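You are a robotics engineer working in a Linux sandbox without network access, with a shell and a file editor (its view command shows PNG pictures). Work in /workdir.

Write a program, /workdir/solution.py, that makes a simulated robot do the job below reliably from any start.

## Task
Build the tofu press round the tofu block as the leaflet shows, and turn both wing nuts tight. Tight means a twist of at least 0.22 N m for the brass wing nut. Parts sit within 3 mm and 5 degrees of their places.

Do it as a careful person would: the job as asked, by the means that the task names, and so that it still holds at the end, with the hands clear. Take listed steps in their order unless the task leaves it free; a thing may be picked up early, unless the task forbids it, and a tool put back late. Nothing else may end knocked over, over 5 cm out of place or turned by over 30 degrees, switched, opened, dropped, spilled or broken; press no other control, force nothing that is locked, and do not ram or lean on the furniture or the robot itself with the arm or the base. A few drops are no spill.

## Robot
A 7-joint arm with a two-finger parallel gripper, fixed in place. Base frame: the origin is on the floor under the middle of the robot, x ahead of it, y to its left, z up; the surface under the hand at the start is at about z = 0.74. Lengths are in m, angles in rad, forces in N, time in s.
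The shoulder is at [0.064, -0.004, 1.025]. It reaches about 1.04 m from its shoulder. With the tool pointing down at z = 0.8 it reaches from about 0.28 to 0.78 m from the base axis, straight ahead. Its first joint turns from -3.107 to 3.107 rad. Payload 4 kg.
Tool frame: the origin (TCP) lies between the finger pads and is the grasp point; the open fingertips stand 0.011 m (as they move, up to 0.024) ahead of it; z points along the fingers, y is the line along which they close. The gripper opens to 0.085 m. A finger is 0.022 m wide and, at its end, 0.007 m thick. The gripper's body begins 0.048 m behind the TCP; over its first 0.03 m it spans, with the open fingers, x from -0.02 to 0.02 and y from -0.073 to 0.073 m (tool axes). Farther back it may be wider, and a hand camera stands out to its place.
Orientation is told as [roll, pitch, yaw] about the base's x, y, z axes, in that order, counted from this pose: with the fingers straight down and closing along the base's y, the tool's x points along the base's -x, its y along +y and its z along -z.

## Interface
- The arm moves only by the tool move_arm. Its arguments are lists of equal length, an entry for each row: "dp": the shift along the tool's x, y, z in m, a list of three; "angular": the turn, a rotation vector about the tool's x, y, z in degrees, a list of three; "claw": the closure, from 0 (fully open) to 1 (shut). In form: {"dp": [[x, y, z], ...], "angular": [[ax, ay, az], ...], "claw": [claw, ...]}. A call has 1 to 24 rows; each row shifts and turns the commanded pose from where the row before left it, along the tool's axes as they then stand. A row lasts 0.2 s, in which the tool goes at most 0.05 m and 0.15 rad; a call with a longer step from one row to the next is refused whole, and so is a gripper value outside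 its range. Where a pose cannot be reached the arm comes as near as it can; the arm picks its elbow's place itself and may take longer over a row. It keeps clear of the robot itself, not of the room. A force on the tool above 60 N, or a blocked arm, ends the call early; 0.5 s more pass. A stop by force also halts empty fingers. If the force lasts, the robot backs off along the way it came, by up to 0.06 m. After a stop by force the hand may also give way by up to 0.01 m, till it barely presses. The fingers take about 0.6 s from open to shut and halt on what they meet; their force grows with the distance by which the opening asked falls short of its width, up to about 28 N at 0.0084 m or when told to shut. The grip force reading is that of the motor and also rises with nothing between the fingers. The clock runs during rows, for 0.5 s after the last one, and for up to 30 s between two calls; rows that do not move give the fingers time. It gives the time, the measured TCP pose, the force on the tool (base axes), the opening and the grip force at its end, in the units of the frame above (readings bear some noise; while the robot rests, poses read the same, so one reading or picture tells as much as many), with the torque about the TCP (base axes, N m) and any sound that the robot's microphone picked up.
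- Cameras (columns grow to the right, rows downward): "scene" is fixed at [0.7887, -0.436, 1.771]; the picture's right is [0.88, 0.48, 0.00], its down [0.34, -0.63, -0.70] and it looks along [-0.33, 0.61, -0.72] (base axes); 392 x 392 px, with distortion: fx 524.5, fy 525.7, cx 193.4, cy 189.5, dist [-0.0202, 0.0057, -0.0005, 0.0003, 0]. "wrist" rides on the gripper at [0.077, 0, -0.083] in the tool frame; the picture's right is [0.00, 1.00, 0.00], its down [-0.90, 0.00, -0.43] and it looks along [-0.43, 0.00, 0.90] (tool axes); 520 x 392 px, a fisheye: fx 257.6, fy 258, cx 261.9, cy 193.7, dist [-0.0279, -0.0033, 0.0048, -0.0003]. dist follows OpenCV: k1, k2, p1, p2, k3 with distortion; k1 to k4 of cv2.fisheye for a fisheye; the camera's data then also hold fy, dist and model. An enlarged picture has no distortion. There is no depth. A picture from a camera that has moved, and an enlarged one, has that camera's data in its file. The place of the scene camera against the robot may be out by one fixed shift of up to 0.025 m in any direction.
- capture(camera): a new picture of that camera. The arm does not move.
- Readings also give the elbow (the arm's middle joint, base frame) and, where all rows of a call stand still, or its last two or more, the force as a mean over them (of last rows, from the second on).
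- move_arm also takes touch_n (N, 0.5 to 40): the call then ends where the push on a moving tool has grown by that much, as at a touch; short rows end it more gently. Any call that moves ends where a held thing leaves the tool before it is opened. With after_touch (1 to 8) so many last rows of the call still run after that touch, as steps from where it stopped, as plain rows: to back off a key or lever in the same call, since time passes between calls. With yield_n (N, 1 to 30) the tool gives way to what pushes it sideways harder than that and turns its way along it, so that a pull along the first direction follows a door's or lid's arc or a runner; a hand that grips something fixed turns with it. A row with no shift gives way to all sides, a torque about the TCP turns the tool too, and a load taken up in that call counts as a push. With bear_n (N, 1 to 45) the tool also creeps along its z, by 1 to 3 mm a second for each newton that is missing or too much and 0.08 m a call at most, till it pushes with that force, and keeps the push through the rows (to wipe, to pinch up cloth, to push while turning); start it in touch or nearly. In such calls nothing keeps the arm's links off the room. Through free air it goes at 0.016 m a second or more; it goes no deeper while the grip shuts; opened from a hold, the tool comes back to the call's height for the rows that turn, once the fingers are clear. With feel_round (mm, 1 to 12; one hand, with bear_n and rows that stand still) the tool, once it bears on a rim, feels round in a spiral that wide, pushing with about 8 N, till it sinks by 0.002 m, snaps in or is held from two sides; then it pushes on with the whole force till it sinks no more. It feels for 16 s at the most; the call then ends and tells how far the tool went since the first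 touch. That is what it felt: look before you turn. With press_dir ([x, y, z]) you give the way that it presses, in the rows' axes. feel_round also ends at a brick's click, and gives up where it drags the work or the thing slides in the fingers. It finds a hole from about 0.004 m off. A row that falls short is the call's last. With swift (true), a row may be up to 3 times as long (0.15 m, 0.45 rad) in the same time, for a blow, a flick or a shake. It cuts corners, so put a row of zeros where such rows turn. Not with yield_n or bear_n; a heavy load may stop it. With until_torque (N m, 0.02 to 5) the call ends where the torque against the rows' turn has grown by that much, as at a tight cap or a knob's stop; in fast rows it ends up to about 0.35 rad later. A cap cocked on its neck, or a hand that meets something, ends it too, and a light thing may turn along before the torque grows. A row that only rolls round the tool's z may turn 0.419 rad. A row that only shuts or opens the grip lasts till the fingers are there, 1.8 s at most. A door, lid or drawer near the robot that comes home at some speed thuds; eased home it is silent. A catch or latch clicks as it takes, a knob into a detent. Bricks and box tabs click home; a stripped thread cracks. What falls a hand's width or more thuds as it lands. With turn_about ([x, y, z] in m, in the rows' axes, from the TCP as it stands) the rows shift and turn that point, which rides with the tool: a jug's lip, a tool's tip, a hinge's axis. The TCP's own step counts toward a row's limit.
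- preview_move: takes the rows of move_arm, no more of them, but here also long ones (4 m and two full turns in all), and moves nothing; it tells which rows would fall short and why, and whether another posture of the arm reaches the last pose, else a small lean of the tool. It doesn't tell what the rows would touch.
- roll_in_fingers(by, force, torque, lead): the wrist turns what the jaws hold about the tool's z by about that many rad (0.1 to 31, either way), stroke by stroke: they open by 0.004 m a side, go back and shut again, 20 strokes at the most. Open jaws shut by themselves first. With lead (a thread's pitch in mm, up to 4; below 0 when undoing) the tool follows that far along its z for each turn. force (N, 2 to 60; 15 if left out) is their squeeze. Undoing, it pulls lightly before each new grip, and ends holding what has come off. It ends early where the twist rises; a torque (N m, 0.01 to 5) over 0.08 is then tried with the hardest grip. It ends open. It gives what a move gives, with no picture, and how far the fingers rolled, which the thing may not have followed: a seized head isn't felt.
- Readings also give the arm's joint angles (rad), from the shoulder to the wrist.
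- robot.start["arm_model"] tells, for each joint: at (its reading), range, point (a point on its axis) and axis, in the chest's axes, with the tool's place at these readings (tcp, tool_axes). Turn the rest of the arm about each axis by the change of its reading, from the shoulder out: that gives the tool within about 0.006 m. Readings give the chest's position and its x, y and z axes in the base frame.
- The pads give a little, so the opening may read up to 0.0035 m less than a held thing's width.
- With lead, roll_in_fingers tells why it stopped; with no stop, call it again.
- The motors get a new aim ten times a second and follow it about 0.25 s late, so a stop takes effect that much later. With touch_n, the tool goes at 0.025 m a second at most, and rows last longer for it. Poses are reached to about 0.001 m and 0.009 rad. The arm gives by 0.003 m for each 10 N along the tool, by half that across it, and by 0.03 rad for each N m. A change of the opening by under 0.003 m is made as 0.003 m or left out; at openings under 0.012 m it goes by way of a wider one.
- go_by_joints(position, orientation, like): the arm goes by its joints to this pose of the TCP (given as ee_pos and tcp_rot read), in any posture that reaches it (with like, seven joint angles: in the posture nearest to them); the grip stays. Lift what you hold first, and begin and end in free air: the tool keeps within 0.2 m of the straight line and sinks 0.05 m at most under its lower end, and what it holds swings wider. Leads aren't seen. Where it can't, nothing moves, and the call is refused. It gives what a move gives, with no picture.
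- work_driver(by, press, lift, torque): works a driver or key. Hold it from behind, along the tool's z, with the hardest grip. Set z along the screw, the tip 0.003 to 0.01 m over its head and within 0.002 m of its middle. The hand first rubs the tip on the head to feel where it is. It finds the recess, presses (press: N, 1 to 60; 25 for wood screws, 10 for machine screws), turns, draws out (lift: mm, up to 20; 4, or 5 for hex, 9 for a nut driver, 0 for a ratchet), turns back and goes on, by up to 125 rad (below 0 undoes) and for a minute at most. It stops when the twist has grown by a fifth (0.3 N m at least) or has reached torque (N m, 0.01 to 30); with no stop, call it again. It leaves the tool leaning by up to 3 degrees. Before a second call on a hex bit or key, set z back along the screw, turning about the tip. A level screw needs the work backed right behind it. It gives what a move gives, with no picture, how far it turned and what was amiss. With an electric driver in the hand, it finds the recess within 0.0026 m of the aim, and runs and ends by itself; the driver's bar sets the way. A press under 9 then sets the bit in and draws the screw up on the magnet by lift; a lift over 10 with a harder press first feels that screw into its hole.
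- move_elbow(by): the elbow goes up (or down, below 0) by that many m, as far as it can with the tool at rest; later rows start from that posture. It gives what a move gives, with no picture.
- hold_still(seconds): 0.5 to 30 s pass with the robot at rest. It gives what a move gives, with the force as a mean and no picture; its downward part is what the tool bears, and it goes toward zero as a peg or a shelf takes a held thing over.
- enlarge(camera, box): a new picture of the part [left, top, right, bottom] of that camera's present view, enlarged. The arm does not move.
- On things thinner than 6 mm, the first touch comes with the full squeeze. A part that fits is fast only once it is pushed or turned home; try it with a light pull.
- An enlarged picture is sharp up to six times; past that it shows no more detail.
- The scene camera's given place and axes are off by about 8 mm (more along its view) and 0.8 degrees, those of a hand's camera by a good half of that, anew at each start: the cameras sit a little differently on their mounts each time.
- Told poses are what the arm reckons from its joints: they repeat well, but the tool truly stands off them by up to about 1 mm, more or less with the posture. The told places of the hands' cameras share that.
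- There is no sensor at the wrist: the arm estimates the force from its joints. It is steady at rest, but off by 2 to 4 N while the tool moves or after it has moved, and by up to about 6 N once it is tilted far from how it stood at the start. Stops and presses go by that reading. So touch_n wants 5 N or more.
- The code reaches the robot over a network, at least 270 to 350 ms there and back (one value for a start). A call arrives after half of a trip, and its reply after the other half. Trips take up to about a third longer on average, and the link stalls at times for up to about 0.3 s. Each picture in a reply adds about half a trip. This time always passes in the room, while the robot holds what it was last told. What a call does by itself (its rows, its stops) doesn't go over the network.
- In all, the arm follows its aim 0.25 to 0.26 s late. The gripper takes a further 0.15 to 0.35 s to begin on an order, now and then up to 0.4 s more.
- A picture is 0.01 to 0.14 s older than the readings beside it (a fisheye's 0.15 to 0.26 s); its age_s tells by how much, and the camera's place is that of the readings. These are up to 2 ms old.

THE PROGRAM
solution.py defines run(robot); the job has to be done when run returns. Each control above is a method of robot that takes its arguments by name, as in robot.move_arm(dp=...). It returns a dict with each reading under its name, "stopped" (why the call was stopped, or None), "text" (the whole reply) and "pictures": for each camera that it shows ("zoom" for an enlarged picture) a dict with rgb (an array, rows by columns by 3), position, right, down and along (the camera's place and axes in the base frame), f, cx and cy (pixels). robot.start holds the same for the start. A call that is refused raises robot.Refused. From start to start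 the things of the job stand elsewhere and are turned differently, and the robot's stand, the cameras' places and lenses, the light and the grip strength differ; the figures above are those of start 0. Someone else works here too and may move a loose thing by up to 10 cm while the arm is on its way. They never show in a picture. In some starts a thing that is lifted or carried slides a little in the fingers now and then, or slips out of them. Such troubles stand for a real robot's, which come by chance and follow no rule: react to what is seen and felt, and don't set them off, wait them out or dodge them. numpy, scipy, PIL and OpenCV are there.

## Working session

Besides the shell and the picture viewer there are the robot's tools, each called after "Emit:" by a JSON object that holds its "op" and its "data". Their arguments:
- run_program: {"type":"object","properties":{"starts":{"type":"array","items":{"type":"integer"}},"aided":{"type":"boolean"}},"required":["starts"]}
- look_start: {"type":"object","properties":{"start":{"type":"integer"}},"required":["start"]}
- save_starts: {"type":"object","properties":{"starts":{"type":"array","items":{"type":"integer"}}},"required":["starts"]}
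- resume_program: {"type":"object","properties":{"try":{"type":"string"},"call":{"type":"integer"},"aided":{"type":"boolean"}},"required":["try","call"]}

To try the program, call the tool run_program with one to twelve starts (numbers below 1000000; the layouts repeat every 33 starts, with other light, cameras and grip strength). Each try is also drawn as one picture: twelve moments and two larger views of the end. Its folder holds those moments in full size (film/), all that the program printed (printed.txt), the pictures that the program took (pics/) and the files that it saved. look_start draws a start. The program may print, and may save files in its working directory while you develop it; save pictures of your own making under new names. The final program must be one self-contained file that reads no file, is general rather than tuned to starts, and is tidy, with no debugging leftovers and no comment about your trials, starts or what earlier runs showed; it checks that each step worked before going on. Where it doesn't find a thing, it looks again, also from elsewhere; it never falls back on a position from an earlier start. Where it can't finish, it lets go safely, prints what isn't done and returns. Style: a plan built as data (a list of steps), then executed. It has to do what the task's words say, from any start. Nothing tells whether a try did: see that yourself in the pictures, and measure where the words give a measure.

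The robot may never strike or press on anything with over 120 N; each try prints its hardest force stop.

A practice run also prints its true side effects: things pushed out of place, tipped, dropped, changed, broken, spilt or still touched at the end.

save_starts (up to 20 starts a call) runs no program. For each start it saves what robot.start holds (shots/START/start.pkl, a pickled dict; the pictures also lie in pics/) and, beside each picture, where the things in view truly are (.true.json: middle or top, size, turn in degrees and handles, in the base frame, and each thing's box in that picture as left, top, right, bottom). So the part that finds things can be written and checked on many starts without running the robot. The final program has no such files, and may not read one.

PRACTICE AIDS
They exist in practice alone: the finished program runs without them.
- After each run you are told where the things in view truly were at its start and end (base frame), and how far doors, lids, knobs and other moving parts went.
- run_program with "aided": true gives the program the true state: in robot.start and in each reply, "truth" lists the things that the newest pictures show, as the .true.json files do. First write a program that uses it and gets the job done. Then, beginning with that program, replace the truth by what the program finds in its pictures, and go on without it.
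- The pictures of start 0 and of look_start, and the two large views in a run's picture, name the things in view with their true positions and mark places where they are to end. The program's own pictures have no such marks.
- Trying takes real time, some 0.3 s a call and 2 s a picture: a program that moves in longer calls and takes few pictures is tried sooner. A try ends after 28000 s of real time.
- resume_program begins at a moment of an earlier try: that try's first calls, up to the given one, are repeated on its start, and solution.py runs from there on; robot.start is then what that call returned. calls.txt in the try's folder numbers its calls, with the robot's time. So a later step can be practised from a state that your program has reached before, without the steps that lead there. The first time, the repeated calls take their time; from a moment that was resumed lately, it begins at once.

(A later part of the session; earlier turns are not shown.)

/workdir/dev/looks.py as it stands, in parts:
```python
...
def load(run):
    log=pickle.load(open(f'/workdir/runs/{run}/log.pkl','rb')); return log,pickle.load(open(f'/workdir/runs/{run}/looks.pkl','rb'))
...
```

```bash
cd /workdir; cat src/a_geom.py src/a_kinds.py
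```

```text
"""Builds the tofu press as its leaflet shows and turns both wing nuts tight.

Parts are found by colour, then measured by fitting the edges of their shapes to the hand
camera's pictures. The job is the list PLAN at the end of this file; each step is checked.
"""
import collections
import functools
import itertools
from dataclasses import dataclass

import cv2
import numpy as np
from scipy import ndimage
from scipy.optimize import least_squares
from scipy.spatial import ConvexHull
from scipy.spatial.distance import cdist
from scipy.spatial.transform import Rotation

MM = 1e-3
DEG = np.pi / 180
TABLE_Z = 0.74
WIDEST = 0.0853
UP = np.array([0.0, 0.0, 1.0])


class Trouble(Exception):
    """Something did not go as it should; the step may be tried again."""


# ---------------------------------------------------------------- poses

def pose(shift=(0, 0, 0), turn=(0, 0, 0)):
    """A 4x4 pose from a shift and a rotation vector."""
    T = np.eye(4)
    T[:3, :3] = Rotation.from_rotvec(turn).as_matrix()
    T[:3, 3] = shift
    return T


def shift(x=0.0, y=0.0, z=0.0):
    return pose((x, y, z))


def turn(x=0.0, y=0.0, z=0.0):
    return pose(turn=(x, y, z))


def inv(T):
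    out = np.eye(4)
    out[:3, :3] = T[:3, :3].T
    out[:3, 3] = -T[:3, :3].T @ T[:3, 3]
    return out


def apply(T, points):
    return np.asarray(points, float) @ T[:3, :3].T + T[:3, 3]


def spread(poses, points):
    """The points at each of many poses."""
    return points @ poses[:, :3, :3].transpose(0, 2, 1) + poses[:, None, :3, 3]


def twist(T):
    """Shift and rotation vector of a pose, as six numbers."""
    return np.r_[T[:3, 3], Rotation.from_matrix(T[:3, :3]).as_rotvec()]


def norm(v):
    return np.linalg.norm(v, axis=-1)


def unit(v):
    return v / (norm(v)[..., None] + 1e-12)


def wrap(angle):
    return (angle + np.pi) % (2 * np.pi) - np.pi


def heading(T):
    return np.arctan2(T[1, 0], T[0, 0])


def on_table(x, y, yaw):
    return pose((x, y, TABLE_Z), (0, 0, yaw))


def lifted(T, height):
    return shift(z=height) @ T


SAME = np.eye(4)
DOWN = turn(y=np.pi)
HALF_TURN = turn(z=np.pi)


# ---------------------------------------------------------------- shapes

class Prism:
    """A convex outline drawn out along one axis; a round one shows no edges along its side."""

    def __init__(self, outline, low, high, axis=2, smooth=False):
        outline = np.array(outline, float) * MM
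        across = np.eye(3)[[k for k in range(3) if k != axis]]
        along = np.eye(3)[axis]
        ring = outline @ across
        following = np.roll(ring, -1, axis=0)
        sides = unit(np.cross(following - ring, along))
        sides *= np.sign(((ring - ring.mean(0)) * sides).sum(1))[:, None]
        low, high = along * low * MM, along * high * MM
        self.normals = np.vstack([sides, along, -along])
        self.offsets = np.r_[(sides * ring).sum(1), high @ along, -low @ along]
        self.corners = np.vstack([ring + low, ring + high])
        self.edges = []
        for i in range(len(ring)):
            self.edges += [(ring[i] + high, following[i] + high, sides[i], along, False),
                           (ring[i] + low, following[i] + low, sides[i], -along, False),
                           (ring[i] + low, ring[i] + high, sides[i], sides[i - 1], smooth)]

    def distance(self, points):
        """A lower bound of the distance from the surface, below zero inside."""
        return (points @ self.normals.T - self.offsets).max(-1)

    def hides(self, eye, points, grown=0.0):
        room = self.offsets + grown - self.normals @ eye
        rate = (points - eye) @ self.normals.T
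        reach = room / np.where(abs(rate) < 1e-12, 1e-12, rate)
        enter = np.where(rate < 0, reach, 0).max(1)
        leave = np.where(rate >= 0, reach, 1).min(1)
        return np.maximum(enter, 0) < np.minimum(leave, 1)

    def tops(self, T, spots, grown):
        """The height of its top over each spot when it stands at T; zero beside it."""
        normals = self.normals @ T[:3, :3].T
        room = self.offsets + grown + normals @ T[:3, 3] - spots @ normals[:, :2].T
        heights = room / np.where(abs(normals[:, 2]) < 1e-9, 1e-9, normals[:, 2])
        upward = normals[:, 2] > -1e-9
        top = heights[..., upward].min(-1)
        return np.where(top > heights[..., ~upward].max(-1), top, 0)

    def skin(self, spacing):
        """Points spread over its surface."""
        low, high = self.corners.min(0), self.corners.max(0)
        axes = [np.linspace(a, b, int((b - a) / spacing) + 2) for a, b in zip(low, high)]
        grid = np.stack(np.meshgrid(*axes), -1).reshape(-1, 3)
        edges = [np.linspace(a, b, int(norm(b - a) / spacing) + 2) for a, b, *_ in self.edges]
        return np.vstack([grid[abs(self.distance(grid) + 0.2 * spacing) < 0.21 * spacing]] + edges)


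def box(x0, x1, y0, y1, z0, z1):
    return Prism([(x0, y0), (x1, y0), (x1, y1), (x0, y1)], z0, z1)


def circle(x, y, radius, count=32):
    angles = np.arange(count) * 2 * np.pi / count
    return np.c_[x + radius * np.cos(angles), y + radius * np.sin(angles)]


def rod(x, radius, z0, z1):
    return Prism(circle(x, 0, radius), z0, z1, smooth=True)


class Shape:
    """A union of prisms, given in mm, with points sampled along its outer edges.

    The origin is in the middle of the underside. `holes` are (x, radius, z) of the rims of bores,
    `lines` are the x of lines across the top, and `bevel` is the radius of the rounded edges.
    """

    def __init__(self, prisms, holes=(), lines=(), spacing=3.0, bevel=0.5):
        self.prisms, self.spacing, self.bevel = prisms, spacing * MM, bevel * MM
        corners = np.vstack([p.corners for p in prisms])
        self.low, self.high = corners.min(0), corners.max(0)
        self.middle, self.size = (self.low + self.high) / 2, self.high - self.low
        self.corners = np.array(list(itertools.product(*zip(self.low, self.high))))
        rows = self._samples([edge for p in prisms for edge in p.edges])
        points, first, second = rows[:, :3], rows[:, 6:9], rows[:, 9:12]
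        outer = np.ones(len(rows), bool)
        for probe in (first - second, second - first, first + second):
            outer &= self.distance(points + 0.1 * MM * unit(probe)) > 0
        rims = [(np.r_[x * MM, self.low[1], self.high[2]], np.r_[x * MM, self.high[1:]], UP, UP, False) for x in lines]
        for x, radius, z in holes:
            ring = np.c_[circle(x, 0, radius, 16), np.full(16, z)] * MM
            face = np.array([0, 0, np.sign(z * MM - self.high[2] / 4)])
            rims += [(a, b, face, unit(ring.mean(0) - (a + b) / 2), False)
                     for a, b in zip(ring, np.roll(ring, -1, axis=0))]
        rows = np.vstack([rows[outer]] + ([self._samples(rims)] if rims else []))
        self.points, self.tangents, self.first, self.second = np.split(rows[:, :12], 4, axis=1)
        self.smooth, self.lengths = rows[:, 12] > 0, rows[:, 13]

    def _samples(self, edges):
        rows = []
        for a, b, first, second, smooth in edges:
            length = norm(b - a)
            count = max(1, round(length / self.spacing))
            for t in (np.arange(count) + 0.5) / count:
                rows.append(np.r_[a + t * (b - a), (b - a) / length, first, second, smooth, length / count])
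        return np.array(rows)

    def distance(self, points):
        return np.min([p.distance(points) for p in self.prisms], axis=0)

    def hides(self, eye, points, grown=0.0):
        return np.any([p.hides(eye, points, grown) for p in self.prisms], axis=0)


def mirrored(make):
    return [make(-1), make(1)]


def tofu_block(width):
    return Shape([box(-44, 44, -width / 2, width / 2, 0, 40)], bevel=2.0)


def notched_board(half, notch, solid, prongs):
    """A board with two notches 13 mm wide; `solid` and `prongs` are spans of height."""
    return Shape([box(-half, half, -6, 6, *solid), box(6.5 - notch, notch - 6.5, -6, 6, *prongs)]
                 + mirrored(lambda s: box(s * (notch + 6.5), s * half, -6, 6, *prongs)))


BED_TOP, GROOVE_FLOOR, RECESS_FLOOR, SHOULDER, STUD_TOP, STUD_X = 22, 14, 18, 104, 130.5, 88
WING_SPAN, WING_TIPS = 46 * MM, np.array([0, 0, 18.65 * MM])
WING = [(8, 2.8), (15.7, 6.3), (23, 14.3), (23, 23), (15, 24), (8, 13)]

BED = Shape(
    [box(-105, 105, -62, 62, 0, GROOVE_FLOOR), box(-46.5, 46.5, -26.5, 26.5, GROOVE_FLOOR, RECESS_FLOOR)]
    + mirrored(lambda s: box(-105, 105, s * 42.5, s * 62, GROOVE_FLOOR, BED_TOP))
    + mirrored(lambda s: box(s * 72.5, s * 105, -42.5, 42.5, GROOVE_FLOOR, BED_TOP))
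    + mirrored(lambda s: box(s * 46.5, s * 72.5, -29.5, 29.5, GROOVE_FLOOR, BED_TOP))
    + mirrored(lambda s: box(-46.5, 46.5, s * 26.5, s * 29.5, GROOVE_FLOOR, BED_TOP))
    + mirrored(lambda s: rod(s * STUD_X, 7.3, BED_TOP, SHOULDER))
    + mirrored(lambda s: rod(s * STUD_X, 4, SHOULDER, STUD_TOP - 0.6)), bevel=0.8)
DRAIN = Shape([box(-45.5, 45.5, -25.5, 25.5, 0, 14)], bevel=1.2,
              lines=[x + side for x in np.linspace(-34, 34, 6) for side in (-1.6, 1.6)])
TOFU = tofu_block(52)
LONG = notched_board(72, 54, (0, 38), (38, 68))
SHORT = notched_board(54, 36, (30, 60), (0, 30))
LID = Shape([box(-46.5, 46.5, -28.5, 28.5, 0, 8), box(-61, 61, -11, 11, 8, 30)])
BAR = Shape([box(-104, 104, -14, 14, 0, 14)], holes=[(s * STUD_X, 4.5, z) for s in (-1, 1) for z in (0, 14)])
NUT = Shape([rod(0, 9, 0, 12.5)] + mirrored(lambda s: Prism([(s * x, z) for x, z in WING], -2.5, 2.5, axis=1)),
            holes=[(0, 4.3, 0), (0, 4.3, 12.5)], spacing=1.5)
DISH = Shape([box(-69, 69, -49, 49, 0, 5)] + mirrored(lambda s: box(-68, 68, s * 49, s * 55, 5, 11))
             + mirrored(lambda s: box(s * 69, s * 75, -48, 48, 5, 11)), bevel=2.0)
RACK = Shape([box(-65, 65, -94, 94, 0, 6)]
             + [box(-65, 65, y + s * 6.5, y + s * 13, 6, 18) for y in (-75, -25, 25, 75) for s in (-1, 1)])
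LEAFLET = Shape([Prism([(-97, 0), (97, 0), (97, 265)], -210, 210, axis=0)], spacing=8.0)


def fingertip(opening):
    """How far the fingertips stand ahead of the TCP."""
    return np.sqrt(0.0571 ** 2 - (opening / 2 - 0.005) ** 2) * 0.94 - 0.0294


class Hand:
    """The fingers, their links, the gripper's body and its cameras, in the tool frame."""

    def __init__(self, opening):
        y, z = opening / 2 / MM, fingertip(opening) / MM
        pad = [(y, z), (y + 7.5, z), (y + 13, z - 14), (y + 14, z - 44), (y, z - 38)]
        link = [(y + 1, z - 38), (y + 28, z - 43), (y + 34, z - 51), (57 + y / 3, -66), (57, -90), (6, -90)]
        self.fingers = (mirrored(lambda s: Prism([(s * a, b) for a, b in pad], -11, 11, axis=0))
                        + mirrored(lambda s: Prism([(s * a, b) for a, b in link], -16, 16, axis=0))
                        + [box(-20, 20, -40, 40, -110, -54)])
        self.prisms = self.fingers + [box(56, 104, -20, 20, -119, -74), box(26, 95, -53, 53, -180, -125),
                                      box(-66, -31, -22, 22, -139, -76), box(-44, 44, -44, 44, -330, -100)]
        self.corners = np.vstack([p.corners for p in self.prisms])
        points = np.vstack([p.skin((5 if k < 2 else 10) * MM) for k, p in enumerate(self.prisms)])
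        self.points = points[self.distance(points) > -3 * MM]

    def distance(self, points):
        return np.min([p.distance(points) for p in self.prisms], axis=0)


@functools.lru_cache(maxsize=None)
def hand_of_width(millimetres):
    return Hand(millimetres * MM)


def hand(opening):
    return hand_of_width(round(min(opening, WIDEST) / MM))


# ---------------------------------------------------------------- the parts and how they can be held

@dataclass(frozen=True, eq=False)
class Grip:
    """The tool's pose on a part, the part's width there, and how ill that grip suits it."""
    tool: np.ndarray
    width: float
    cost: float = 0.0

    def askew(self, angle):
        """The tool's pose if it is tipped sideways about the pads, so that the part must tip to meet them."""
        pads = shift(z=fingertip(self.width) - 5 * MM)
        return self.tool @ pads @ turn(x=angle) @ inv(pads)


def grips_from_above(width, tips, offset=0, lean=0, axes=SAME, cost=0.0):
    """Both grips with the fingertips `tips` mm over the underside, moved and leant towards the camera."""
    return [Grip(side @ axes @ shift(-offset * MM, 0, tips * MM) @ turn(y=-lean * DEG) @ DOWN
                 @ shift(z=-fingertip(width * MM)), width * MM, cost) for side in (SAME, HALF_TURN)]


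def grips_all_round(shape, low, high, axis):
    """Grips on two opposite faces of a box (mm) in a shape, from every side, with enough of the pads on them."""
    middle, half = np.add(high, low) / 2, np.subtract(high, low) / 2
    width, flat = 2 * half[axis] * MM, [k for k in range(3) if k != axis]
    axes = (turn(z=np.pi / 2), SAME, turn(x=np.pi / 2))[axis]
    pad = np.array(list(itertools.product(np.arange(-10.5, 11), [0], np.arange(-34.5, 0))))
    centre, needed, grips = shape.middle / MM - middle, min(60, 2 * np.prod(half[flat])), []
    for angle, side in itertools.product(np.arange(0, 360, 15) * DEG, (SAME, HALF_TURN)):
        frame = axes @ turn(y=angle) @ side
        ahead, short = np.sign(frame[:3, 2] + 1e-6), 2 + 11 * abs(frame[:3, 0])
        deepest = ahead * centre + shape.size / 2 / MM - short
        depths = [np.unique(np.minimum([7 - h, h + 6, h - short[k], *(d for d in range(-32, 33, 16) if abs(d) < h)],
                                       deepest[k]).round()) if k != axis else [0] for k, h in enumerate(half)]
        for tips in ahead * list(itertools.product(*depths)):
            points = (apply(frame, pad) + tips)[:, flat]
            touching = points[(abs(points) < half[flat]).all(1)]
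            if len(touching) >= needed:
                cost = 3 * needed / len(touching) + norm(touching.mean(0) - centre[flat]) / 25
                grips.append(Grip(shift(*(middle + tips) * MM) @ frame @ shift(z=-fingertip(width)), width, cost))
    return grips


def wing_pinches():
    """Grips on a nut's wing tips, at every lean and as deep as the table allows in each of its rests."""
    grips = []
    for angle, lean, side in itertools.product(np.arange(4) * np.pi / 2, np.arange(-60, 61, 7.5) * DEG, (SAME, HALF_TURN)):
        rest, slope = turn(x=angle), np.array([abs(np.sin(lean)), np.cos(lean)])
        room = rest[2, :3] @ WING_TIPS - apply(rest, NUT.points)[:, 2].min() - 1.4 * MM
        across = min(11 * MM, room / slope.sum())
        depth = min((room - across * slope[0]) / slope[1], 17 * MM)
        tool = (shift(*WING_TIPS) @ inv(rest) @ QUARTER_TURN @ side @ turn(y=lean) @ DOWN
                @ shift(np.sign(lean) * (11 * MM - across), 0, depth - fingertip(WING_SPAN)))
        grips.append(Grip(tool, WING_SPAN, 12 * MM / depth))
    return grips


class GripSet:
    def __init__(self, grips):
        self.all = grips
        self.tools, self.costs = np.array([g.tool for g in grips]), np.array([g.cost for g in grips])
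        self.corners = np.array([hand(g.width).corners for g in grips])


@dataclass(frozen=True, eq=False)
class Kind:
    """A sort of thing: `grips` serve to fit it, `pinches` to move it or turn it over."""
    name: str
    shape: Shape
    material: str
    count: int = 1
    grips: tuple = ()
    pinches: tuple = ()
    rests: tuple = (SAME,)
    reversible: bool = False
    soft: bool = False
    stand: "Kind" = None

    def fitting(self):
        return GripSet(self.grips)

    def handling(self):
        grips = [g for pinch in self.pinches for g in grips_all_round(self.shape, *pinch)]
        grips += wing_pinches() if self.shape is NUT else []
        return GripSet(self.grips + [g for g in grips if hand(g.width + 3 * MM).distance(
            apply(inv(g.tool), self.shape.points)).min() > 0])

    def resting(self, rest, x, y, yaw):
        """The pose with its middle over x, y, lying on the table in that way."""
        T = turn(z=yaw) @ rest @ pose(-self.shape.middle)
        return shift(x, y, TABLE_Z - apply(T, self.shape.points)[:, 2].min()) @ T


ON_FACE, ON_END, OVER = turn(x=np.pi / 2), turn(y=np.pi / 2), turn(x=np.pi)
QUARTER_TURN = turn(z=np.pi / 2)

ANY_SIDE = (SAME, ON_END, ON_FACE, OVER)

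PRESS_BED = Kind("press bed", BED, "steel")
BOARD_RACK = Kind("rack", RACK, "dark wood")
TOFU_DISH = Kind("dish", DISH, "blue")
LEAFLET_STAND = Kind("leaflet", LEAFLET, "white")
DRAIN_BOARD = Kind("drain board", DRAIN, "red wood", 1, grips_from_above(52, 5, 18, -15),
                   [((-45, -26, 0), (45, 26, 14), 1), ((-45, -26, 0), (45, 26, 14), 2)], ANY_SIDE)
TOFU_BLOCK = Kind("tofu", TOFU, "white", 1, grips_from_above(52, 7),
                  [((-44, -26, 0), (44, 26, 40), 1), ((-44, -26, 0), (44, 26, 40), 2)], ANY_SIDE[:3],
                  reversible=True, soft=True, stand=TOFU_DISH)
LONG_BOARD = Kind("long board", LONG, "pale wood", 2, grips_from_above(12, 53, 9),
                  [((-47, -6, 0), (47, 6, 68), 1), ((-47, -6, 0), (47, 6, 68), 2)], ANY_SIDE, stand=BOARD_RACK)
SHORT_BOARD = Kind("short board", SHORT, "pale wood", 2,
                   grips_from_above(12, 44, 15, 12) + grips_from_above(12, 44, -15, -12, cost=0.7),
                   [((-54, -6, 30), (54, 6, 60), 1), ((-29, -6, 0), (29, 6, 60), 1), ((-29, -6, 0), (29, 6, 60), 2)],
                   ANY_SIDE, stand=BOARD_RACK)
PRESS_LID = Kind("lid", LID, "pale wood", 1, grips_from_above(22, 12),
                 [((-61, -11, 8), (61, 11, 30), 1), ((-46, -28.5, 0), (46, 28.5, 8), 1), ((-46, -11, 0), (46, 11, 30), 2)],
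                 (SAME, ON_END, OVER))
CROSS_BAR = Kind("cross bar", BAR, "dark wood", 1, grips_from_above(28, 3),
                 [((-80, -14, 0), (80, 14, 14), 1), ((-80, -14, 0), (80, 14, 14), 2)], (SAME, ON_FACE), reversible=True)
WING_NUT = Kind("wing nut", NUT, "brass", 2,
                [grip for lean in (0, -13, -22)
                 for grip in grips_from_above(46, 2 - lean / 5, 0, lean, QUARTER_TURN, abs(lean) / 15)],
                [((-3, -9, 0), (3, 9, 12.5), 1)], (ON_FACE, SAME, OVER))
SCENE = (PRESS_BED, LEAFLET_STAND, TOFU_BLOCK, DRAIN_BOARD, CROSS_BAR, PRESS_LID, LONG_BOARD, SHORT_BOARD,
         WING_NUT, BOARD_RACK, TOFU_DISH)


@dataclass(frozen=True, eq=False)
class Seat:
    """A part's place in the bed's frame; it starts to go in `entry` above that, one end first if `snug`."""
    name: str
    kind: Kind
    place: np.ndarray
    entry: float
    snug: bool = False

    @property
    def places(self):
        return [self.place @ turn(z=angle * DEG) for angle in range(0, 360, 30 if self.kind is WING_NUT else 180)]

    @property
    def slack(self):
        return sigmas(2, 2, 11, 8, 8, 180) if self.kind is WING_NUT else sigmas(2.2, 2.2, 2.2, 3.5, 3.5, 3.5)


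def misfit(shape, actual, wanted):
    """How far the middle of a shape is from where it should be, and how far it is turned."""
    return twist(inv(wanted @ pose(shape.middle)) @ actual @ pose(shape.middle))


class Thing:
    """One thing. Its pose is None while unknown, and in the tool frame while it is held."""

    def __init__(self, kind, place=None):
        self.kind, self.name, self.shape, self.pose = kind, kind.name, kind.shape, place
        self.held, self.seat, self.tight = False, None, False

    @property
    def middle(self):
        return apply(self.pose, self.shape.middle)

    def resembles(self, other):
        return other is self or self.kind.material == other.kind.material == "pale wood"
```

```bash
cd /workdir; cat src/b_vision.py
```

```text
# ---------------------------------------------------------------- pictures and edge fitting

BLOOM, CREASE = 0.5, 0.5
WIDE_REACH = (3, 2, 1.2, 0.8, 0.6, 0.5)


class Camera:
    """The hand camera: its lens, where it is said to sit, and the error found in that."""

    def __init__(self, picture, tool):
        self.lens = picture
        self.mount = inv(tool) @ told_pose(picture)
        self.error = np.eye(4)

    def at(self, tool):
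        return tool @ self.mount @ self.error


def told_pose(picture):
    T = np.eye(4)
    axes = np.array([picture["right"], picture["down"], picture["along"]], float).T
    T[:3, :3] = Rotation.from_matrix(axes).as_matrix()
    T[:3, 3] = picture["position"]
    return T


def to_pixels(lens, points):
    """Pixels of points given in the camera's frame. The fisheye's centre counts from a pixel's corner."""
    x, y, z = np.moveaxis(points, -1, 0)
    centre = np.array([lens["cx"], lens["cy"]])
    if lens.get("model") == "fisheye":
        centre = centre - 0.5
        radius = np.hypot(x, y) + 1e-12
        angle = np.minimum(np.arctan2(radius, z), 1.5)
        scale = angle * np.polyval(np.r_[lens["dist"][::-1], 1], angle ** 2) / radius
    else:
        scale = 1 / np.maximum(z, 1e-4)
    return centre + np.stack([lens["f"] * x * scale, lens.get("fy", lens["f"]) * y * scale], -1)


def in_picture(lens, pixels, margin):
    height, width = lens["rgb"].shape[:2]
    inside = ((pixels >= margin) & (pixels <= np.array([width, height]) - 1 - margin)).all(-1)
    if lens.get("model") == "fisheye":
        inside &= norm(pixels - [lens["cx"], lens["cy"]]) < 0.5 * width - margin
    return inside


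class View:
    """One picture of the hand camera, with the pose and the opening of the hand."""

    def __init__(self, picture, camera, opening):
        self.lens, self.camera = picture, camera
        self.tool = told_pose(picture) @ inv(camera.mount)
        self.hand = hand(opening).fingers
        self.rgb = cv2.GaussianBlur(picture["rgb"].astype(np.float32), (0, 0), 0.6)
        self.tone = 40 * np.log(self.rgb + 40)

    @property
    def eye(self):
        return self.camera.at(self.tool)

    def world(self, thing):
        return self.tool @ thing.pose if thing.held else thing.pose

    def pixels(self, points):
        return to_pixels(self.lens, apply(inv(self.eye), points))

    def sample(self, image, pixels):
        flat = pixels.reshape(len(pixels), -1, 2).astype(np.float32)
        values = cv2.remap(image, flat[..., 0], flat[..., 1], cv2.INTER_LINEAR, borderMode=cv2.BORDER_REPLICATE)
        return values.reshape(pixels.shape[:-1] + image.shape[2:])

    def sees(self, points, things=(), margin=4):
        """Which points are in the picture and hidden neither by the hand nor by the things."""
        eye = self.eye[:3, 3]
        seen = in_picture(self.lens, self.pixels(points), margin)
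        solids = [(self.tool, prism, 1.5 * MM) for prism in self.hand]
        solids += [(self.world(t), t.shape, 0.0) for t in things if t.pose is not None]
        for T, solid, grown in solids:
            back = inv(T)
            seen[seen] = ~solid.hides(apply(back, eye), apply(back, points[seen]), grown)
        return seen


class Edges:
    """The visible edge points of a thing in a view, and the contrast across each of them."""
    STEP = 0.5

    def __init__(self, view, thing, things, reach):
        shape, T, eye = thing.shape, view.world(thing), view.eye
        sight = unit(apply(inv(T), eye[:3, 3]) - shape.points)
        a, b = (shape.first * sight).sum(1), (shape.second * sight).sum(1)
        outline = a * b < 0
        corner = unit(shape.first + shape.second)
        grazing = unit(np.cross(shape.tangents, sight))
        grazing *= np.sign((grazing * corner).sum(1))[:, None]
        bevel = np.where(shape.smooth, 0, shape.bevel)[:, None]
        local = shape.points + bevel * (np.where(outline[:, None], grazing, corner) - np.sqrt(2) * corner)
        keep = np.where(shape.smooth, outline, np.maximum(a, b) > 0.02)
        keep &= abs((shape.tangents * sight).sum(1)) < 0.97
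        keep[keep] = view.sees(apply(T, shape.points[keep] + 0.15 * MM * corner[keep]), things)
        self.view, self.thing, self.count = view, thing, int(keep.sum())
        if not self.count:
            return
        local, self.outline, self.lengths = local[keep], outline[keep], shape.lengths[keep]
        points = apply(T, local)
        self.at = view.pixels(points)
        slope = np.stack([(view.pixels(points + 1e-5 * axis) - self.at) / 1e-5 for axis in np.eye(3)], -1)
        along = unit(np.einsum("nij,nj->ni", slope, shape.tangents[keep] @ T[:3, :3].T))
        self.across = np.c_[-along[:, 1], along[:, 0]]
        push = np.einsum("ni,nij->nj", self.across, slope)
        self.scale = norm(push)
        own, seen = push @ T[:3, :3], push @ eye[:3, :3]
        self.by_thing = np.c_[own, np.cross(local - shape.middle, own)]
        self.by_bloom = np.sign((own * grazing[keep]).sum(1)) * self.outline
        self.by_camera = -np.c_[seen, np.cross(apply(inv(eye), points), seen)]
        span = int(np.clip(reach * np.median(self.scale), 3, 70) / self.STEP)
        self.offsets = np.arange(-span, span + 1) * self.STEP
        steps = np.arange(-span - 2, span + 3) * self.STEP
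        width = np.clip(self.lengths * self.scale / 2, 1, 5)[:, None, None, None]
        grid = (self.at[:, None, None] + steps[None, :, None, None] * self.across[:, None, None]
                + np.linspace(-1, 1, 5)[None, None, :, None] * width * along[:, None, None])
        profile = view.sample(view.tone, grid).mean(2)
        self.contrast = norm(profile[:, 4:] - profile[:, :-4])

    def peaks(self, reach):
        """For each point the offset in pixels of the likeliest edge nearby, and its contrast."""
        c = self.contrast
        near = np.exp(-0.5 * (self.offsets[1:-1] / np.maximum(reach * self.scale, 1.5)[:, None] / 0.6) ** 2)
        crest = (c[:, 1:-1] >= c[:, :-2]) & (c[:, 1:-1] > c[:, 2:])
        rows, best = np.arange(len(c)), np.argmax(crest * np.sqrt(c[:, 1:-1]) * near, axis=1) + 1
        left, top, right = c[rows, best - 1], c[rows, best], c[rows, best + 1]
        fine = np.clip(0.5 * (left - right) / np.minimum(left - 2 * top + right, -1e-6), -0.5, 0.5)
        return self.offsets[best] + fine * self.STEP, top * crest[rows, best - 1]

    def support(self, moves):
        """How much contrast lies under the edges after each of these small moves of the thing."""
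        strength = self.contrast / (self.contrast + 6)
        strength = (strength - strength.mean(1, keepdims=True)) * self.lengths[:, None]
        index = np.rint((moves @ self.by_thing.T - self.offsets[0]) / self.STEP).astype(int)
        return strength[np.arange(self.count), np.clip(index, 0, len(self.offsets) - 1)].sum(1)


def nudge(thing, move):
    """Moves a thing by a small twist about its middle, in its own axes."""
    middle = pose(thing.shape.middle)
    thing.pose = thing.pose @ middle @ pose(move[:3], move[3:]) @ inv(middle)


def visible_edges(views, thing, things, reach):
    edges = [Edges(view, thing, things, reach) for view in views]
    return [e for e in edges if e.count]


def sweep(views, thing, things, directions):
    """Tries a grid of moves along the given twists (each at full range) and takes the best."""
    directions = np.array(directions, float)
    reach = norm(directions[:, :3]).max() + norm(directions[:, 3:]).max() * norm(thing.shape.size) / 3
    edges = visible_edges(views, thing, things, 1.3 * reach)
    if not edges:
        return
    steps = np.linspace(-1, 1, 17)
    moves = np.array(list(itertools.product(steps, repeat=len(directions)))) @ directions
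    for e in edges:
        blur = reach / 16 * np.median(e.scale) / e.STEP
        e.contrast = ndimage.maximum_filter1d(e.contrast, 2 * int(blur / 2) + 1, axis=1)
    nudge(thing, moves[np.argmax(sum(e.support(moves) for e in edges))])


def fit(views, free, things, camera_sigma=None, reaches=WIDE_REACH[1:]):
    """Refines poses so that the things' edges lie on those in the pictures.

    `free` maps each thing to how far it may be off, as six sigmas in its own axes. With
    `camera_sigma` the camera's error is refined too. Returns, for each thing, the share of its
    visible outline that was found and the length of that outline.
    """
    own = [np.r_[sigma, BLOOM] for sigma in free.values()]
    sigmas = np.concatenate(own + ([camera_sigma] if camera_sigma is not None else []))
    moved = np.zeros(len(sigmas))
    for reach in np.array(reaches) * MM:
        rows, misses, weights, noises, found = [], [], [], [], {}
        for k, thing in enumerate(free):
            hit = total = 0.0
            for e in visible_edges(views, thing, things, 1.5 * reach):
                miss, contrast = e.peaks(reach)
                noise = np.hypot(0.3, 0.12 * MM * e.scale)
                row = np.zeros((e.count, len(sigmas)))
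                row[:, 7 * k:7 * k + 7] = np.c_[e.by_thing, e.by_bloom]
                if camera_sigma is not None:
                    row[:, -6:] = e.by_camera
                miss = miss - e.by_bloom * moved[7 * k + 6]
                trust = contrast ** 2 / (contrast ** 2 + 16) * np.where(e.outline, 1, CREASE)
                rows.append(row)
                misses.append(miss)
                weights.append(trust * e.lengths / (15 * MM) / noise ** 2)
                noises.append(np.maximum(1.5 * noise, 0.3 * reach * e.scale))
                hit += e.lengths[e.outline & (contrast > 2) & (abs(miss) < 3 * noise)].sum()
                total += e.lengths[e.outline].sum()
            found[thing] = (hit / max(total, 1e-9), total)
        if not rows:
            break
        rows, misses, weights, noises = map(np.concatenate, (rows, misses, weights, noises))
        step = np.zeros(len(sigmas))
        for _ in range(8):
            w = weights / (1 + ((misses - rows @ step) / noises) ** 2) ** 2
            step = np.linalg.solve(rows.T @ (rows * w[:, None]) + np.diag(sigmas ** -2.0),
                                   rows.T @ (w * misses) - moved / sigmas ** 2)
        moved += step
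        for k, thing in enumerate(free):
            nudge(thing, step[7 * k:7 * k + 6])
        if camera_sigma is not None:
            views[0].camera.error = views[0].camera.error @ pose(step[-6:-3], step[-3:])
    fit.bloom = moved[6::7]
    return found


def sigmas(x, y, z, roll, pitch, yaw):
    """Six uncertainties, given in mm and degrees."""
    return np.r_[np.array([x, y, z]) * MM, np.array([roll, pitch, yaw]) * DEG]


def in_plane(normal, sliding, leaving, spinning, tipping):
    """Uncertainties (mm, degrees) of a thing that can slide and spin on a plane with this normal."""
    along = abs(normal) > 0.7
    return sigmas(*np.where(along, leaving, sliding), *np.where(along, spinning, tipping))


def track(views, thing, things, otherwise=None, inertia=0.0):
    """Follows a thing that may have slid on the table or between the pads; tells how well it fits.

    `otherwise` is another pose that it may have; `inertia` is a bonus for its having stayed put.
    """
    first, normal, second = thing.pose[:3, :3] if thing.held else thing.pose[[0, 2, 1], :3]
    before, sigma, zero = thing.pose, in_plane(normal, 4, 0.3, 5, 0.3), np.zeros(3)
    results = []
    for play, bonus in ((np.minimum(sigma, sigmas(*[0.12] * 6)), inertia), (sigma, 0)):
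        thing.pose = before
        results.append((fit(views, {thing: play}, things)[thing][0] + bonus, thing.pose))
    for distance, angle in ((6 * MM, 7 * DEG), (13 * MM, 14 * DEG), (22 * MM, 14 * DEG)):
        thing.pose = before
        sweep(views, thing, things, [np.r_[first * distance, zero], np.r_[second * distance, zero],
                                     np.r_[zero, normal * angle]])
        results.append((fit(views, {thing: sigma}, things)[thing][0] - 4 * distance, thing.pose))
    thing.pose = before if otherwise is None else otherwise
    share = fit(views, {thing: sigmas(2, 2, 2, 5, 5, 5)}, things, reaches=WIDE_REACH)[thing][0]
    results.append((share - 0.12 * (otherwise is None), thing.pose))
    share, thing.pose = max(results, key=lambda result: result[0])
    return share
```

```bash
cd /workdir; cat src/c_find.py
```

```text
# ---------------------------------------------------------------- finding things

# Brightness, redness and yellowness against the table's, in shade and in light.
MATERIALS = {
    "table": ((-0.35, 0.02, 0.03), (0.2, -0.02, -0.03)),
    "steel": ((-0.5, -0.08, -0.08), (0.1, -0.1, -0.12)),
    "white": ((0.3, -0.13, -0.13), (0.85, -0.17, -0.16)),
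    "blue": ((-0.6, -0.25, -0.3), (0.1, -0.45, -0.5)),
    "brass": ((-0.3, 0.07, 0.35), (-0.5, 0.16, 0.95)),
    "pale wood": ((-0.4, 0.05, 0.19), (0.7, -0.08, 0.02)),
    "red wood": ((-0.35, 0.25, 0.16), (0.0, 0.22, 0.12)),
    "dark wood": ((-0.3, 0.13, 0.04), (-1.6, 0.1, 0.07)),
}
CAMERA_PLAY = sigmas(4, 4, 8, 0.5, 0.5, 0.5)
FOUND = 0.6
TINT_SPREAD = np.array([0.2, 0.035, 0.05], np.float32)


def tints(rgb):
    light = np.log(rgb + 12)
    return np.stack([light.mean(-1), light[..., 0] - light[..., 1], light[..., 1] - light[..., 2]], -1)


def square(middle, half, count):
    """A grid of points on the table."""
    steps = np.linspace(-half, half, count)
    x, y = np.meshgrid(middle[0] + steps, middle[1] + steps, indexing="ij")
    return np.stack([x, y, np.full_like(x, TABLE_Z)], -1)


def table_tint(samples, guess):
    """The middle of the samples that have about the guessed hue."""
    for _ in range(3):
        alike = norm((samples - guess)[:, 1:]) < 0.045
        guess = np.median(samples[alike], axis=0) if alike.any() else guess
    return guess


class Relief:
    """A map of the heights of the things on the table, each grown by a margin."""
    CELL, HALF = 2.5 * MM, 1.25

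    def __init__(self, things, margin=4 * MM):
        self.spots = square((0, 0), self.HALF, round(2 * self.HALF / self.CELL) + 1)[..., :2]
        self.heights = np.full(self.spots.shape[:2], TABLE_Z)
        for thing in things:
            if thing.pose is not None and not thing.held:
                corners = apply(thing.pose, thing.shape.corners)
                low, high = self.cells(np.array([corners.min(0) - 3 * margin, corners.max(0) + 3 * margin]))
                area = np.s_[low[0]:high[0] + 1, low[1]:high[1] + 1]
                tops = [prism.tops(thing.pose, self.spots[area], margin) for prism in thing.shape.prisms]
                self.heights[area] = np.max(tops + [self.heights[area]], axis=0)

    def cells(self, points):
        return np.clip(np.rint((points[..., :2] + self.HALF) / self.CELL).astype(int), 0, len(self.heights) - 1)

    def under(self, points):
        cells = self.cells(points)
        return self.heights[cells[..., 0], cells[..., 1]]

    def clears(self, points):
        return (points[..., 2] > self.under(points) - 1e-4).all(-1)

    def free_spots(self, middle, rim, near, count=8):
        """Roomy places well inside the rim and within easy reach of the arm, each with a toll."""
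        spots = self.spots[::4, ::4]
        room = ndimage.distance_transform_edt(self.heights[::4, ::4] <= TABLE_Z) * 4 * self.CELL
        usable = (abs(norm(spots - middle) - 0.48) < 0.14) & (inside(rim, spots) > 0) & (room > 0.035)
        room = np.clip(np.minimum(room, inside(rim, spots) + 0.05), 0.01, 0.13)
        tolls = np.where(usable, 0.25 / room + 4 * norm(spots - near[:2]), np.inf)
        while count and tolls.min() < np.inf:
            best = np.unravel_index(np.argmin(tolls), tolls.shape)
            yield spots[best], tolls[best]
            tolls[norm(spots - spots[best]) < 0.08] = np.inf
            count -= 1


def inside(rim, points):
    """How far points lie inside a convex rim, seen from above."""
    return -(points[..., :2] @ rim[:, :2].T + rim[:, 2]).max(-1)


class Overhead:
    """A view thrown onto the table top, with the materials and the edges in it marked."""
    SIZE = 440

    def __init__(self, view, table, load=None):
        self.view, self.eye = view, view.eye[:3, 3]
        axis, lens = view.eye[:3, 2], view.lens
        distance = (TABLE_Z - self.eye[2]) / axis[2]
        half = distance * min(0.6 * lens["rgb"].shape[1] / lens["f"], 1)
        spots = square(self.eye + distance * axis, half, self.SIZE)
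        self.corner, self.cell = spots[0, 0, :2], 2 * half / (self.SIZE - 1)
        self.seen = view.sees(spots.reshape(-1, 3), [load] if load else []).reshape(spots.shape[:2])
        self.seen &= unit(self.eye - spots)[..., 2] > 0.55
        self.seen[[0, -1]] = self.seen[:, [0, -1]] = False
        pixels = view.pixels(spots)
        tint = tints(view.sample(view.rgb, pixels))
        tint = (tint - table_tint(tint[self.seen][::7], table).astype(np.float32)) / TINT_SPREAD
        likeness = {}
        for name, ends in MATERIALS.items():
            shade, light = np.array(ends, np.float32) / TINT_SPREAD
            along = np.clip((tint - shade) @ (light - shade) / norm(light - shade) ** 2, 0, 1)
            likeness[name] = (2 + ((tint - shade - along[..., None] * (light - shade)) ** 2).sum(-1)) ** -3
        total = sum(likeness.values()) + 20 ** -3
        self.materials = {name: (value / total * self.seen).astype(np.float16) for name, value in likeness.items()}
        tone = view.sample(view.tone, pixels)
        dx, dy = np.gradient(tone, axis=(0, 1))
        power = (dx ** 2 + dy ** 2).sum(-1)
        crest = (power / (ndimage.maximum_filter(power, 3) + 1e-6)) ** 3 * self.seen / (power + 1.5)
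        self.edges = np.dstack([(dy ** 2 - dx ** 2).sum(-1) * crest, -2 * (dx * dy).sum(-1) * crest])

    def shadow(self, points):
        """Where in the grid the rays through these points meet the table."""
        stretch = (self.eye[2] - TABLE_Z) / np.maximum(self.eye[2] - points[..., 2:], 0.02)
        return (self.eye[:2] - self.corner + (points[..., :2] - self.eye[:2]) * stretch) / self.cell

    def pick(self, image, points):
        cells = np.clip(self.shadow(points) + 0.5, 0, self.SIZE - 1).astype(int)
        return image[cells[..., 0], cells[..., 1]]

    def evidence(self, kind, known, blur):
        """Maps of what is seen, of the kind's material and of the way that edges run.

        Known things count less; a thing that is not a part lies under them, so they hide it.
        """
        novel = np.ones(self.seen.shape, np.float32)
        for thing in known:
            for prism in thing.shape.prisms:
                corners = self.shadow(apply(thing.pose, prism.corners))[:, ::-1]
                cv2.fillConvexPoly(novel, cv2.convexHull(np.rint(corners).astype(np.int32)),
                                   0.6 if kind.grips and thing.kind is not LEAFLET_STAND else 0)
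        sigma, seen = max(blur / self.cell, 0.8), self.seen & (novel > 0)
        colour = cv2.GaussianBlur(self.materials[kind.material] * novel, (0, 0), sigma)
        edges = cv2.GaussianBlur(self.edges, (0, 0), sigma) * 1.6 * sigma
        edges *= (novel / np.maximum(norm(edges), 1))[..., None]
        return np.dstack([seen, colour * seen, edges])


def table_rim(overheads):
    """The table top's outline, as the lines that bound it."""
    spots = square((0, 0), 1.1, 221)
    seen = sum(o.pick(o.seen, spots).astype(int) for o in overheads)
    table = sum(o.pick(o.materials["table"], spots) for o in overheads)
    patches, _ = ndimage.label(ndimage.binary_opening(table > np.maximum(0.6 * seen, 1.1), iterations=2))
    sizes = np.bincount(patches[patches > 0], minlength=2)
    if sizes.max() < 300:
        raise Trouble("the table cannot be made out")
    return ConvexHull(spots[(sizes > 0.1 * sizes.max())[patches]][:, :2]).equations


class Search:
    """Guesses many poses for a thing, rests them on what is known, and improves the best of them."""

    def __init__(self, kind, overheads, things, random, habit):
        self.kind, self.overheads, self.random, self.habit = kind, overheads, random, habit
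        self.known = [t for t in things if t.pose is not None and not t.held]
        self.relief = Relief(self.known if kind.grips else [], 0)
        self.relief.heights = ndimage.minimum_filter(self.relief.heights, 3)
        if any(t.kind is kind.stand and t.pose is None for t in things):
            self.relief.heights = np.maximum(self.relief.heights, TABLE_Z + kind.stand.shape.prisms[0].corners[-1, 2])
        shape = kind.shape
        core = random.uniform(shape.low, shape.high, (3000, 3))
        self.core = core[shape.distance(core) < -MM][:40]
        self.marks = random.choice(len(shape.points), 150, replace=False, p=shape.lengths / shape.lengths.sum())
        self.grain = np.clip(norm(shape.size) / 30, 3 * MM, 7 * MM)

    def focus(self, blur):
        self.maps = [o.evidence(self.kind, self.known, blur) for o in self.overheads]

    def rested(self, poses):
        points = spread(poses, self.kind.shape.points[self.marks])
        poses[:, 2, 3] += (self.relief.under(points) - points[..., 2]).max(1)
        return poses

    def scores(self, poses, count=150):
        shape, marks = self.kind.shape, self.marks[:count]
        points, core = spread(poses, shape.points[marks]), spread(poses, self.core[:count // 3])
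        tangents = spread(poses, shape.tangents[marks]) - poses[:, None, :3, 3]
        sums = np.zeros((4, len(poses)))
        for overhead, maps in zip(self.overheads, self.maps):
            colour = overhead.pick(maps, core)
            rows = colour[..., 0].any(1)
            eyes = np.einsum("ni,nij->nj", overhead.eye - poses[rows, :3, 3], poses[rows, :3, :3])
            a, b = (eyes @ n[marks].T - (n * shape.points)[marks].sum(1) for n in (shape.first, shape.second))
            edge, away = overhead.pick(maps, points[rows]), points[rows] - overhead.eye
            x, y = np.moveaxis(tangents[rows, :, :2] - away[..., :2] * tangents[rows, :, 2:] / away[..., 2:], -1, 0)
            outline, crease = edge[..., 0] * (a * b < 0), edge[..., 0] * ((a > 0) & (b > 0) & ~shape.smooth[marks])
            agreement = (edge[..., 2] * (x * x - y * y) + edge[..., 3] * 2 * x * y) / (x * x + y * y + 0.05)
            sums[:2] += colour[..., 1].mean(1), colour[..., 0].mean(1)
            sums[2:, rows] += ((outline + CREASE * crease) * agreement).mean(1), outline.mean(1)
        usual = poses[:, 2, :3] @ self.kind.rests[0][2, :3] > 0.98
        return 0.6 * sums[0] / (sums[1] + 0.3) + sums[2] / (sums[3] + 0.15) + self.habit * usual

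    def guesses(self, spots, count, tumbled):
        """Poses that cover places where the thing's material is seen from several sides."""
        rise = self.random.uniform(0, min(self.kind.shape.size[2], 0.04), len(spots))
        seeds = np.c_[spots[:, :2], self.relief.under(spots) + rise]
        seen, colour = sum(o.pick(maps, seeds)[:, :2] for o, maps in zip(self.overheads, self.maps)).T
        chance = (colour / (seen + 0.5)).astype(float) ** 4 * (seeds[:, 2] < TABLE_Z + 0.17) + 1e-12
        seeds = seeds[self.random.choice(len(seeds), count, p=chance / chance.sum())]
        poses = np.array(self.kind.rests)[self.random.integers(len(self.kind.rests), size=count)]
        if tumbled:
            poses[:, :3, :3] = Rotation.from_quat(self.random.normal(size=(count, 4))).as_matrix()
        poses = self.turned(poses, self.random.uniform(-np.pi, np.pi, (count, 1)) * [0, 0, 1])
        anchors = self.core[self.random.integers(len(self.core), size=count)]
        poses[:, :3, 3] = seeds - np.einsum("nij,nj->ni", poses[:, :3, :3], anchors)
        return self.rested(poses)

    def turned(self, poses, turns):
        """The poses, each turned about the thing's middle."""
        moved = poses.copy()
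        moved[:, :3, :3] = Rotation.from_rotvec(turns).as_matrix() @ poses[:, :3, :3]
        moved[:, :3, 3] += (poses - moved)[:, :3, :3] @ self.kind.shape.middle
        return moved

    def fittest(self, poses, scores, count, crowding):
        """The best poses, though not too many that are alike."""
        order = np.argsort(-scores)[:5 * count]
        x, z = poses[order, :3, 0], poses[order, :3, 2]
        traits = np.c_[spread(poses[order], self.kind.shape.middle[None])[:, 0] / (3 * self.grain),
                       1.5 * z, 2 * (x[:, :, None] * x[:, None]).reshape(-1, 9)]
        rivals = np.tril(cdist(traits, traits) < 1, -1).sum(1)
        return poses[order[np.argsort(crowding * np.sqrt(rivals) - scores[order])[:count]]]

    def best(self, spots, tumbled):
        """A few different poses that fit well."""
        self.focus(self.grain)
        poses = self.guesses(spots, 12000 if tumbled else 5000, tumbled)
        scores = np.concatenate([self.scores(part, 60) for part in np.array_split(poses, 6)])
        for keep, stride in ((250, 1.5), (80, 0.8), (30, 0.4), (15, 0.2)):
            poses = self.fittest(poses, scores, keep, 0.06)
            self.focus(min(stride, 1) * self.grain)
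            scores, broods = self.scores(poses), 600 // keep
            for _ in range(8 if tumbled else 4):
                steps = self.random.normal(size=(keep * broods, 5)) * self.random.random((keep * broods, 5))
                steps *= 2 * stride * self.grain
                turns = steps[:, 2:] * [2 * tumbled, 2 * tumbled, 1] * 3 / norm(self.kind.shape.size)
                young = self.turned(np.repeat(poses, broods, axis=0), turns)
                young[:, :2, 3] += steps[:, :2]
                fitness = self.scores(self.rested(young)).reshape(keep, broods)
                better = fitness.max(1) > scores
                poses[better] = young.reshape(keep, broods, 4, 4)[better, fitness.argmax(1)[better]]
                scores = np.maximum(scores, fitness.max(1))
        return self.fittest(poses, scores, 4, 1)


def locate(thing, overheads, things, spots, random, tumbled=False, hints=()):
    """Gives a thing the pose that fits the views best; tells the share of its outline found there."""
    thing.pose = None
    search, views = Search(thing.kind, overheads, things, random, 0.02 if tumbled else 0.1), [o.view for o in overheads]
    guesses = [(T, bool(thing.kind.grips)) for T in hints] + [(T, False) for T in search.best(spots, False)]
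    if tumbled and thing.kind.grips:
        guesses += [(T, True) for T in search.best(spots, True)]
    results = []
    for thing.pose, free in guesses:
        play = sigmas(3, 3, 3, 5, 5, 5) if free else in_plane(thing.pose[2, :3], 3, 0.5, 3, 0.3)
        share = fit(views, {thing: play}, things, reaches=(4, 3, 2, 1.2, 0.8))[thing][0]
        results.append((share + search.scores(thing.pose[None])[0] - 0.04 * free, thing.pose))
        note("    cand", thing.name, free, results[-1][0], share, tw(thing.pose))
    merit, thing.pose = max(results, key=lambda result: result[0])
    if thing.kind.reversible and thing.pose[2, 2] < 0:
        nudge(thing, np.r_[0, 0, 0, np.pi, 0, 0])
    return merit


def calibrate(views, thing, things):
    """Finds the camera's error from views of one thing from several sides."""
    camera, guess, sightings = views[0].camera, thing.pose, []
    for view in views:
        thing.pose = guess
        if view.sees(apply(guess, thing.shape.points)).mean() < 0.8:
            continue
        sweep([view], thing, things, [sigmas(14, 0, 0, 0, 0, 0), sigmas(0, 14, 0, 0, 0, 0), sigmas(0, 0, 0, 0, 0, 3)])
        share = fit([view], {thing: sigmas(5, 5, 5, 0.5, 0.5, 2)}, things, reaches=(5, 4, 3, 2, 1.2, 0.8))[thing][0]
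        note("  sighting", share, tw(inv(guess) @ thing.pose))
        if share > 0.4:
            sightings.append((view.tool @ camera.mount, inv(view.eye) @ thing.pose))
    if len(sightings) < 4:
        raise Trouble(f"the {thing.name} cannot be made out")

    def poses(x):
        return pose(x[:3], x[3:6]), on_table(*guess[:2, 3] + x[6:8], heading(guess) + x[8])

    def misses(x):
        error, place = poses(x)
        corners = thing.shape.corners[::2]
        gaps = [apply(eye @ error @ seen, corners) - apply(place, corners) for eye, seen in sightings]
        return np.r_[np.ravel(gaps) / MM, x[:6] / CAMERA_PLAY]

    camera.error, thing.pose = poses(least_squares(misses, np.zeros(9), loss="soft_l1", x_scale=MM).x)
    note("  coarse", tw(camera.error))
    for reaches in ((3, 2, 1.5, 1), (2, 1.2, 0.8, 0.6, 0.5)):
        share = fit(views, {thing: sigmas(2, 2, 0.1, 0.03, 0.03, 1)}, things, CAMERA_PLAY, reaches)[thing][0]
    note("  fine", tw(camera.error), share)
    if share < FOUND:
        raise Trouble("the hand camera's error cannot be measured")
```

```bash
cd /workdir; python3 - <<'E'
import pickle,glob,numpy as np
np.set_printoptions(precision=2,suppress=True,linewidth=160)
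for f in sorted(glob.glob('runs/046_*/log.pkl')):
    log=pickle.load(open(f,'rb'))
    q=np.array([r['joint angles'] for n,k,r in log if isinstance(r,dict) and 'joint angles' in r])
    print(f,len(log),'first',q[:8,2],'later max',abs(q[10:,2]).max(), (abs(q[10:,2])>0.3).sum(), sum(n=='go_by_joints' for n,k,r in log))
    del log
E
grep -h "posture" runs/04[0-6]*/note.txt | cut -c1-160 | head -20
```

```text
runs/046_start18/log.pkl 969 first [0.02 0.02 0.26 0.34 0.34 0.   0.01 0.15] later max 1.215 226 59
runs/046_start22/log.pkl 889 first [ 0.    0.    0.13  0.13  0.13 -0.12 -0.12  0.  ] later max 1.185 236 38
runs/046_start29/log.pkl 882 first [ 0.52  0.52  0.61  0.61  0.05  0.05 -0.06 -0.06] later max 1.073 149 36
runs/046_start30/log.pkl 1099 first [-0.19 -0.19  0.18  0.51  0.51 -0.01 -0.    0.15] later max 1.098 238 56
runs/046_start31/log.pkl 45 first [1.15 1.15 1.8  1.8  1.8  1.59 1.59 1.57] later max 1.724 35 0
runs/046_start32/log.pkl 980 first [-0.42 -0.42 -0.23 -0.01  0.24  0.49  0.49  0.02] later max 1.337 242 59
runs/046_start66/log.pkl 864 first [-0.17 -0.17 -0.22 -0.01 -0.01  0.09  0.09  0.18] later max 1.038 217 33
runs/046_start67/log.pkl 867 first [-0.84 -0.84 -0.56 -0.3  -0.02  0.24  0.24  0.11] later max 1.459 251 35
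  posture [1.68, 0.42, 0.34, 1.04, 0.22, 1.74, -1.63] [1.5, 0.42, 0.0, 1.02, 0.35, 1.77, -1.73]
  posture [0.48, 0.43, 0.44, 1.03, 0.18, 1.74, -1.6] [0.24, 0.42, 0.0, 1.02, 0.35, 1.77, -1.73]
  posture [-0.43, 0.42, 0.31, 1.03, 0.22, 1.74, -1.64] [-0.6, 0.42, -0.0, 1.02, 0.35, 1.77, -1.73]
  posture [0.32, 0.17, -0.45, 2.09, 0.6, 0.94, -2.74] [0.72, 0.14, 0.0, 2.1, 0.51, 0.89, -2.65]
  posture [-0.52, 0.28, -0.68, 2.02, -0.03, 0.75, 0.93] [0.04, 0.21, 0.0, 2.03, -0.29, 0.78, 1.2]
  posture [0.38, 0.4, -0.4, 1.76, 0.46, 1.23, 2.19] [0.67, 0.36, 0.0, 1.77, 0.31, 1.17, 2.33]
  posture [0.22, 0.27, 0.58, 2.11, -0.51, 0.64, 0.97] [-0.25, 0.25, -0.0, 2.1, -0.24, 0.58, 0.69]
  posture [-0.06, 0.62, 0.56, 1.37, -0.37, 1.56, -1.46] [-0.38, 0.59, -0.0, 1.35, -0.12, 1.5, -1.7]
  posture [-1.09, 0.3, -0.87, 1.78, -0.01, 1.1, 1.3] [-0.41, 0.19, -0.0, 1.8, -0.27, 1.13, 1.57]
  posture [-0.09, 0.16, -0.45, 1.94, 0.43, 1.14, 2.59] [0.32, 0.13, 0.0, 1.96, 0.36, 1.11, 2.67]
  posture [0.11, 0.26, 0.41, 2.1, -0.39, 0.59, 0.73] [-0.22, 0.25, -0.0, 2.09, -0.18, 0.56, 0.52]
  posture [-0.18, 0.41, -0.45, 1.84, -0.01, 0.92, 1.53] [0.15, 0.37, 0.0, 1.85, -0.24, 0.94, 1.75]
  posture [0.49, 0.65, 0.86, 1.55, -0.61, 1.5, -1.61] [-0.02, 0.54, -0.0, 1.52, -0.22, 1.32, -2.0]
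  posture [-0.59, 0.3, -0.78, 1.98, 0.03, 0.79, 0.87] [0.05, 0.21, 0.0, 2.0, -0.28, 0.82, 1.18]
  posture [0.38, 0.43, -0.36, 1.76, 0.47, 1.18, 2.21] [0.64, 0.4, 0.0, 1.76, 0.33, 1.13, 2.35]
  posture [0.17, 0.56, 1.22, 1.96, -0.61, 1.06, -0.48] [-0.66, 0.33, -0.0, 1.93, -0.0, 0.88, -1.13]
  posture [-0.35, 0.51, -0.88, 1.82, 0.46, 1.03, 1.04] [0.26, 0.36, 0.0, 1.84, -0.0, 0.94, 1.5]
  posture [0.47, 0.64, 0.82, 1.55, -0.59, 1.48, -1.63] [-0.02, 0.54, -0.0, 1.52, -0.22, 1.32, -2.0]
  posture [-0.6, 0.3, -0.81, 1.98, 0.05, 0.79, 0.85] [0.05, 0.21, 0.0, 2.0, -0.28, 0.82, 1.18]
  posture [0.38, 0.43, -0.35, 1.76, 0.46, 1.18, 2.22] [0.64, 0.4, 0.0, 1.77, 0.33, 1.13, 2.35]
```

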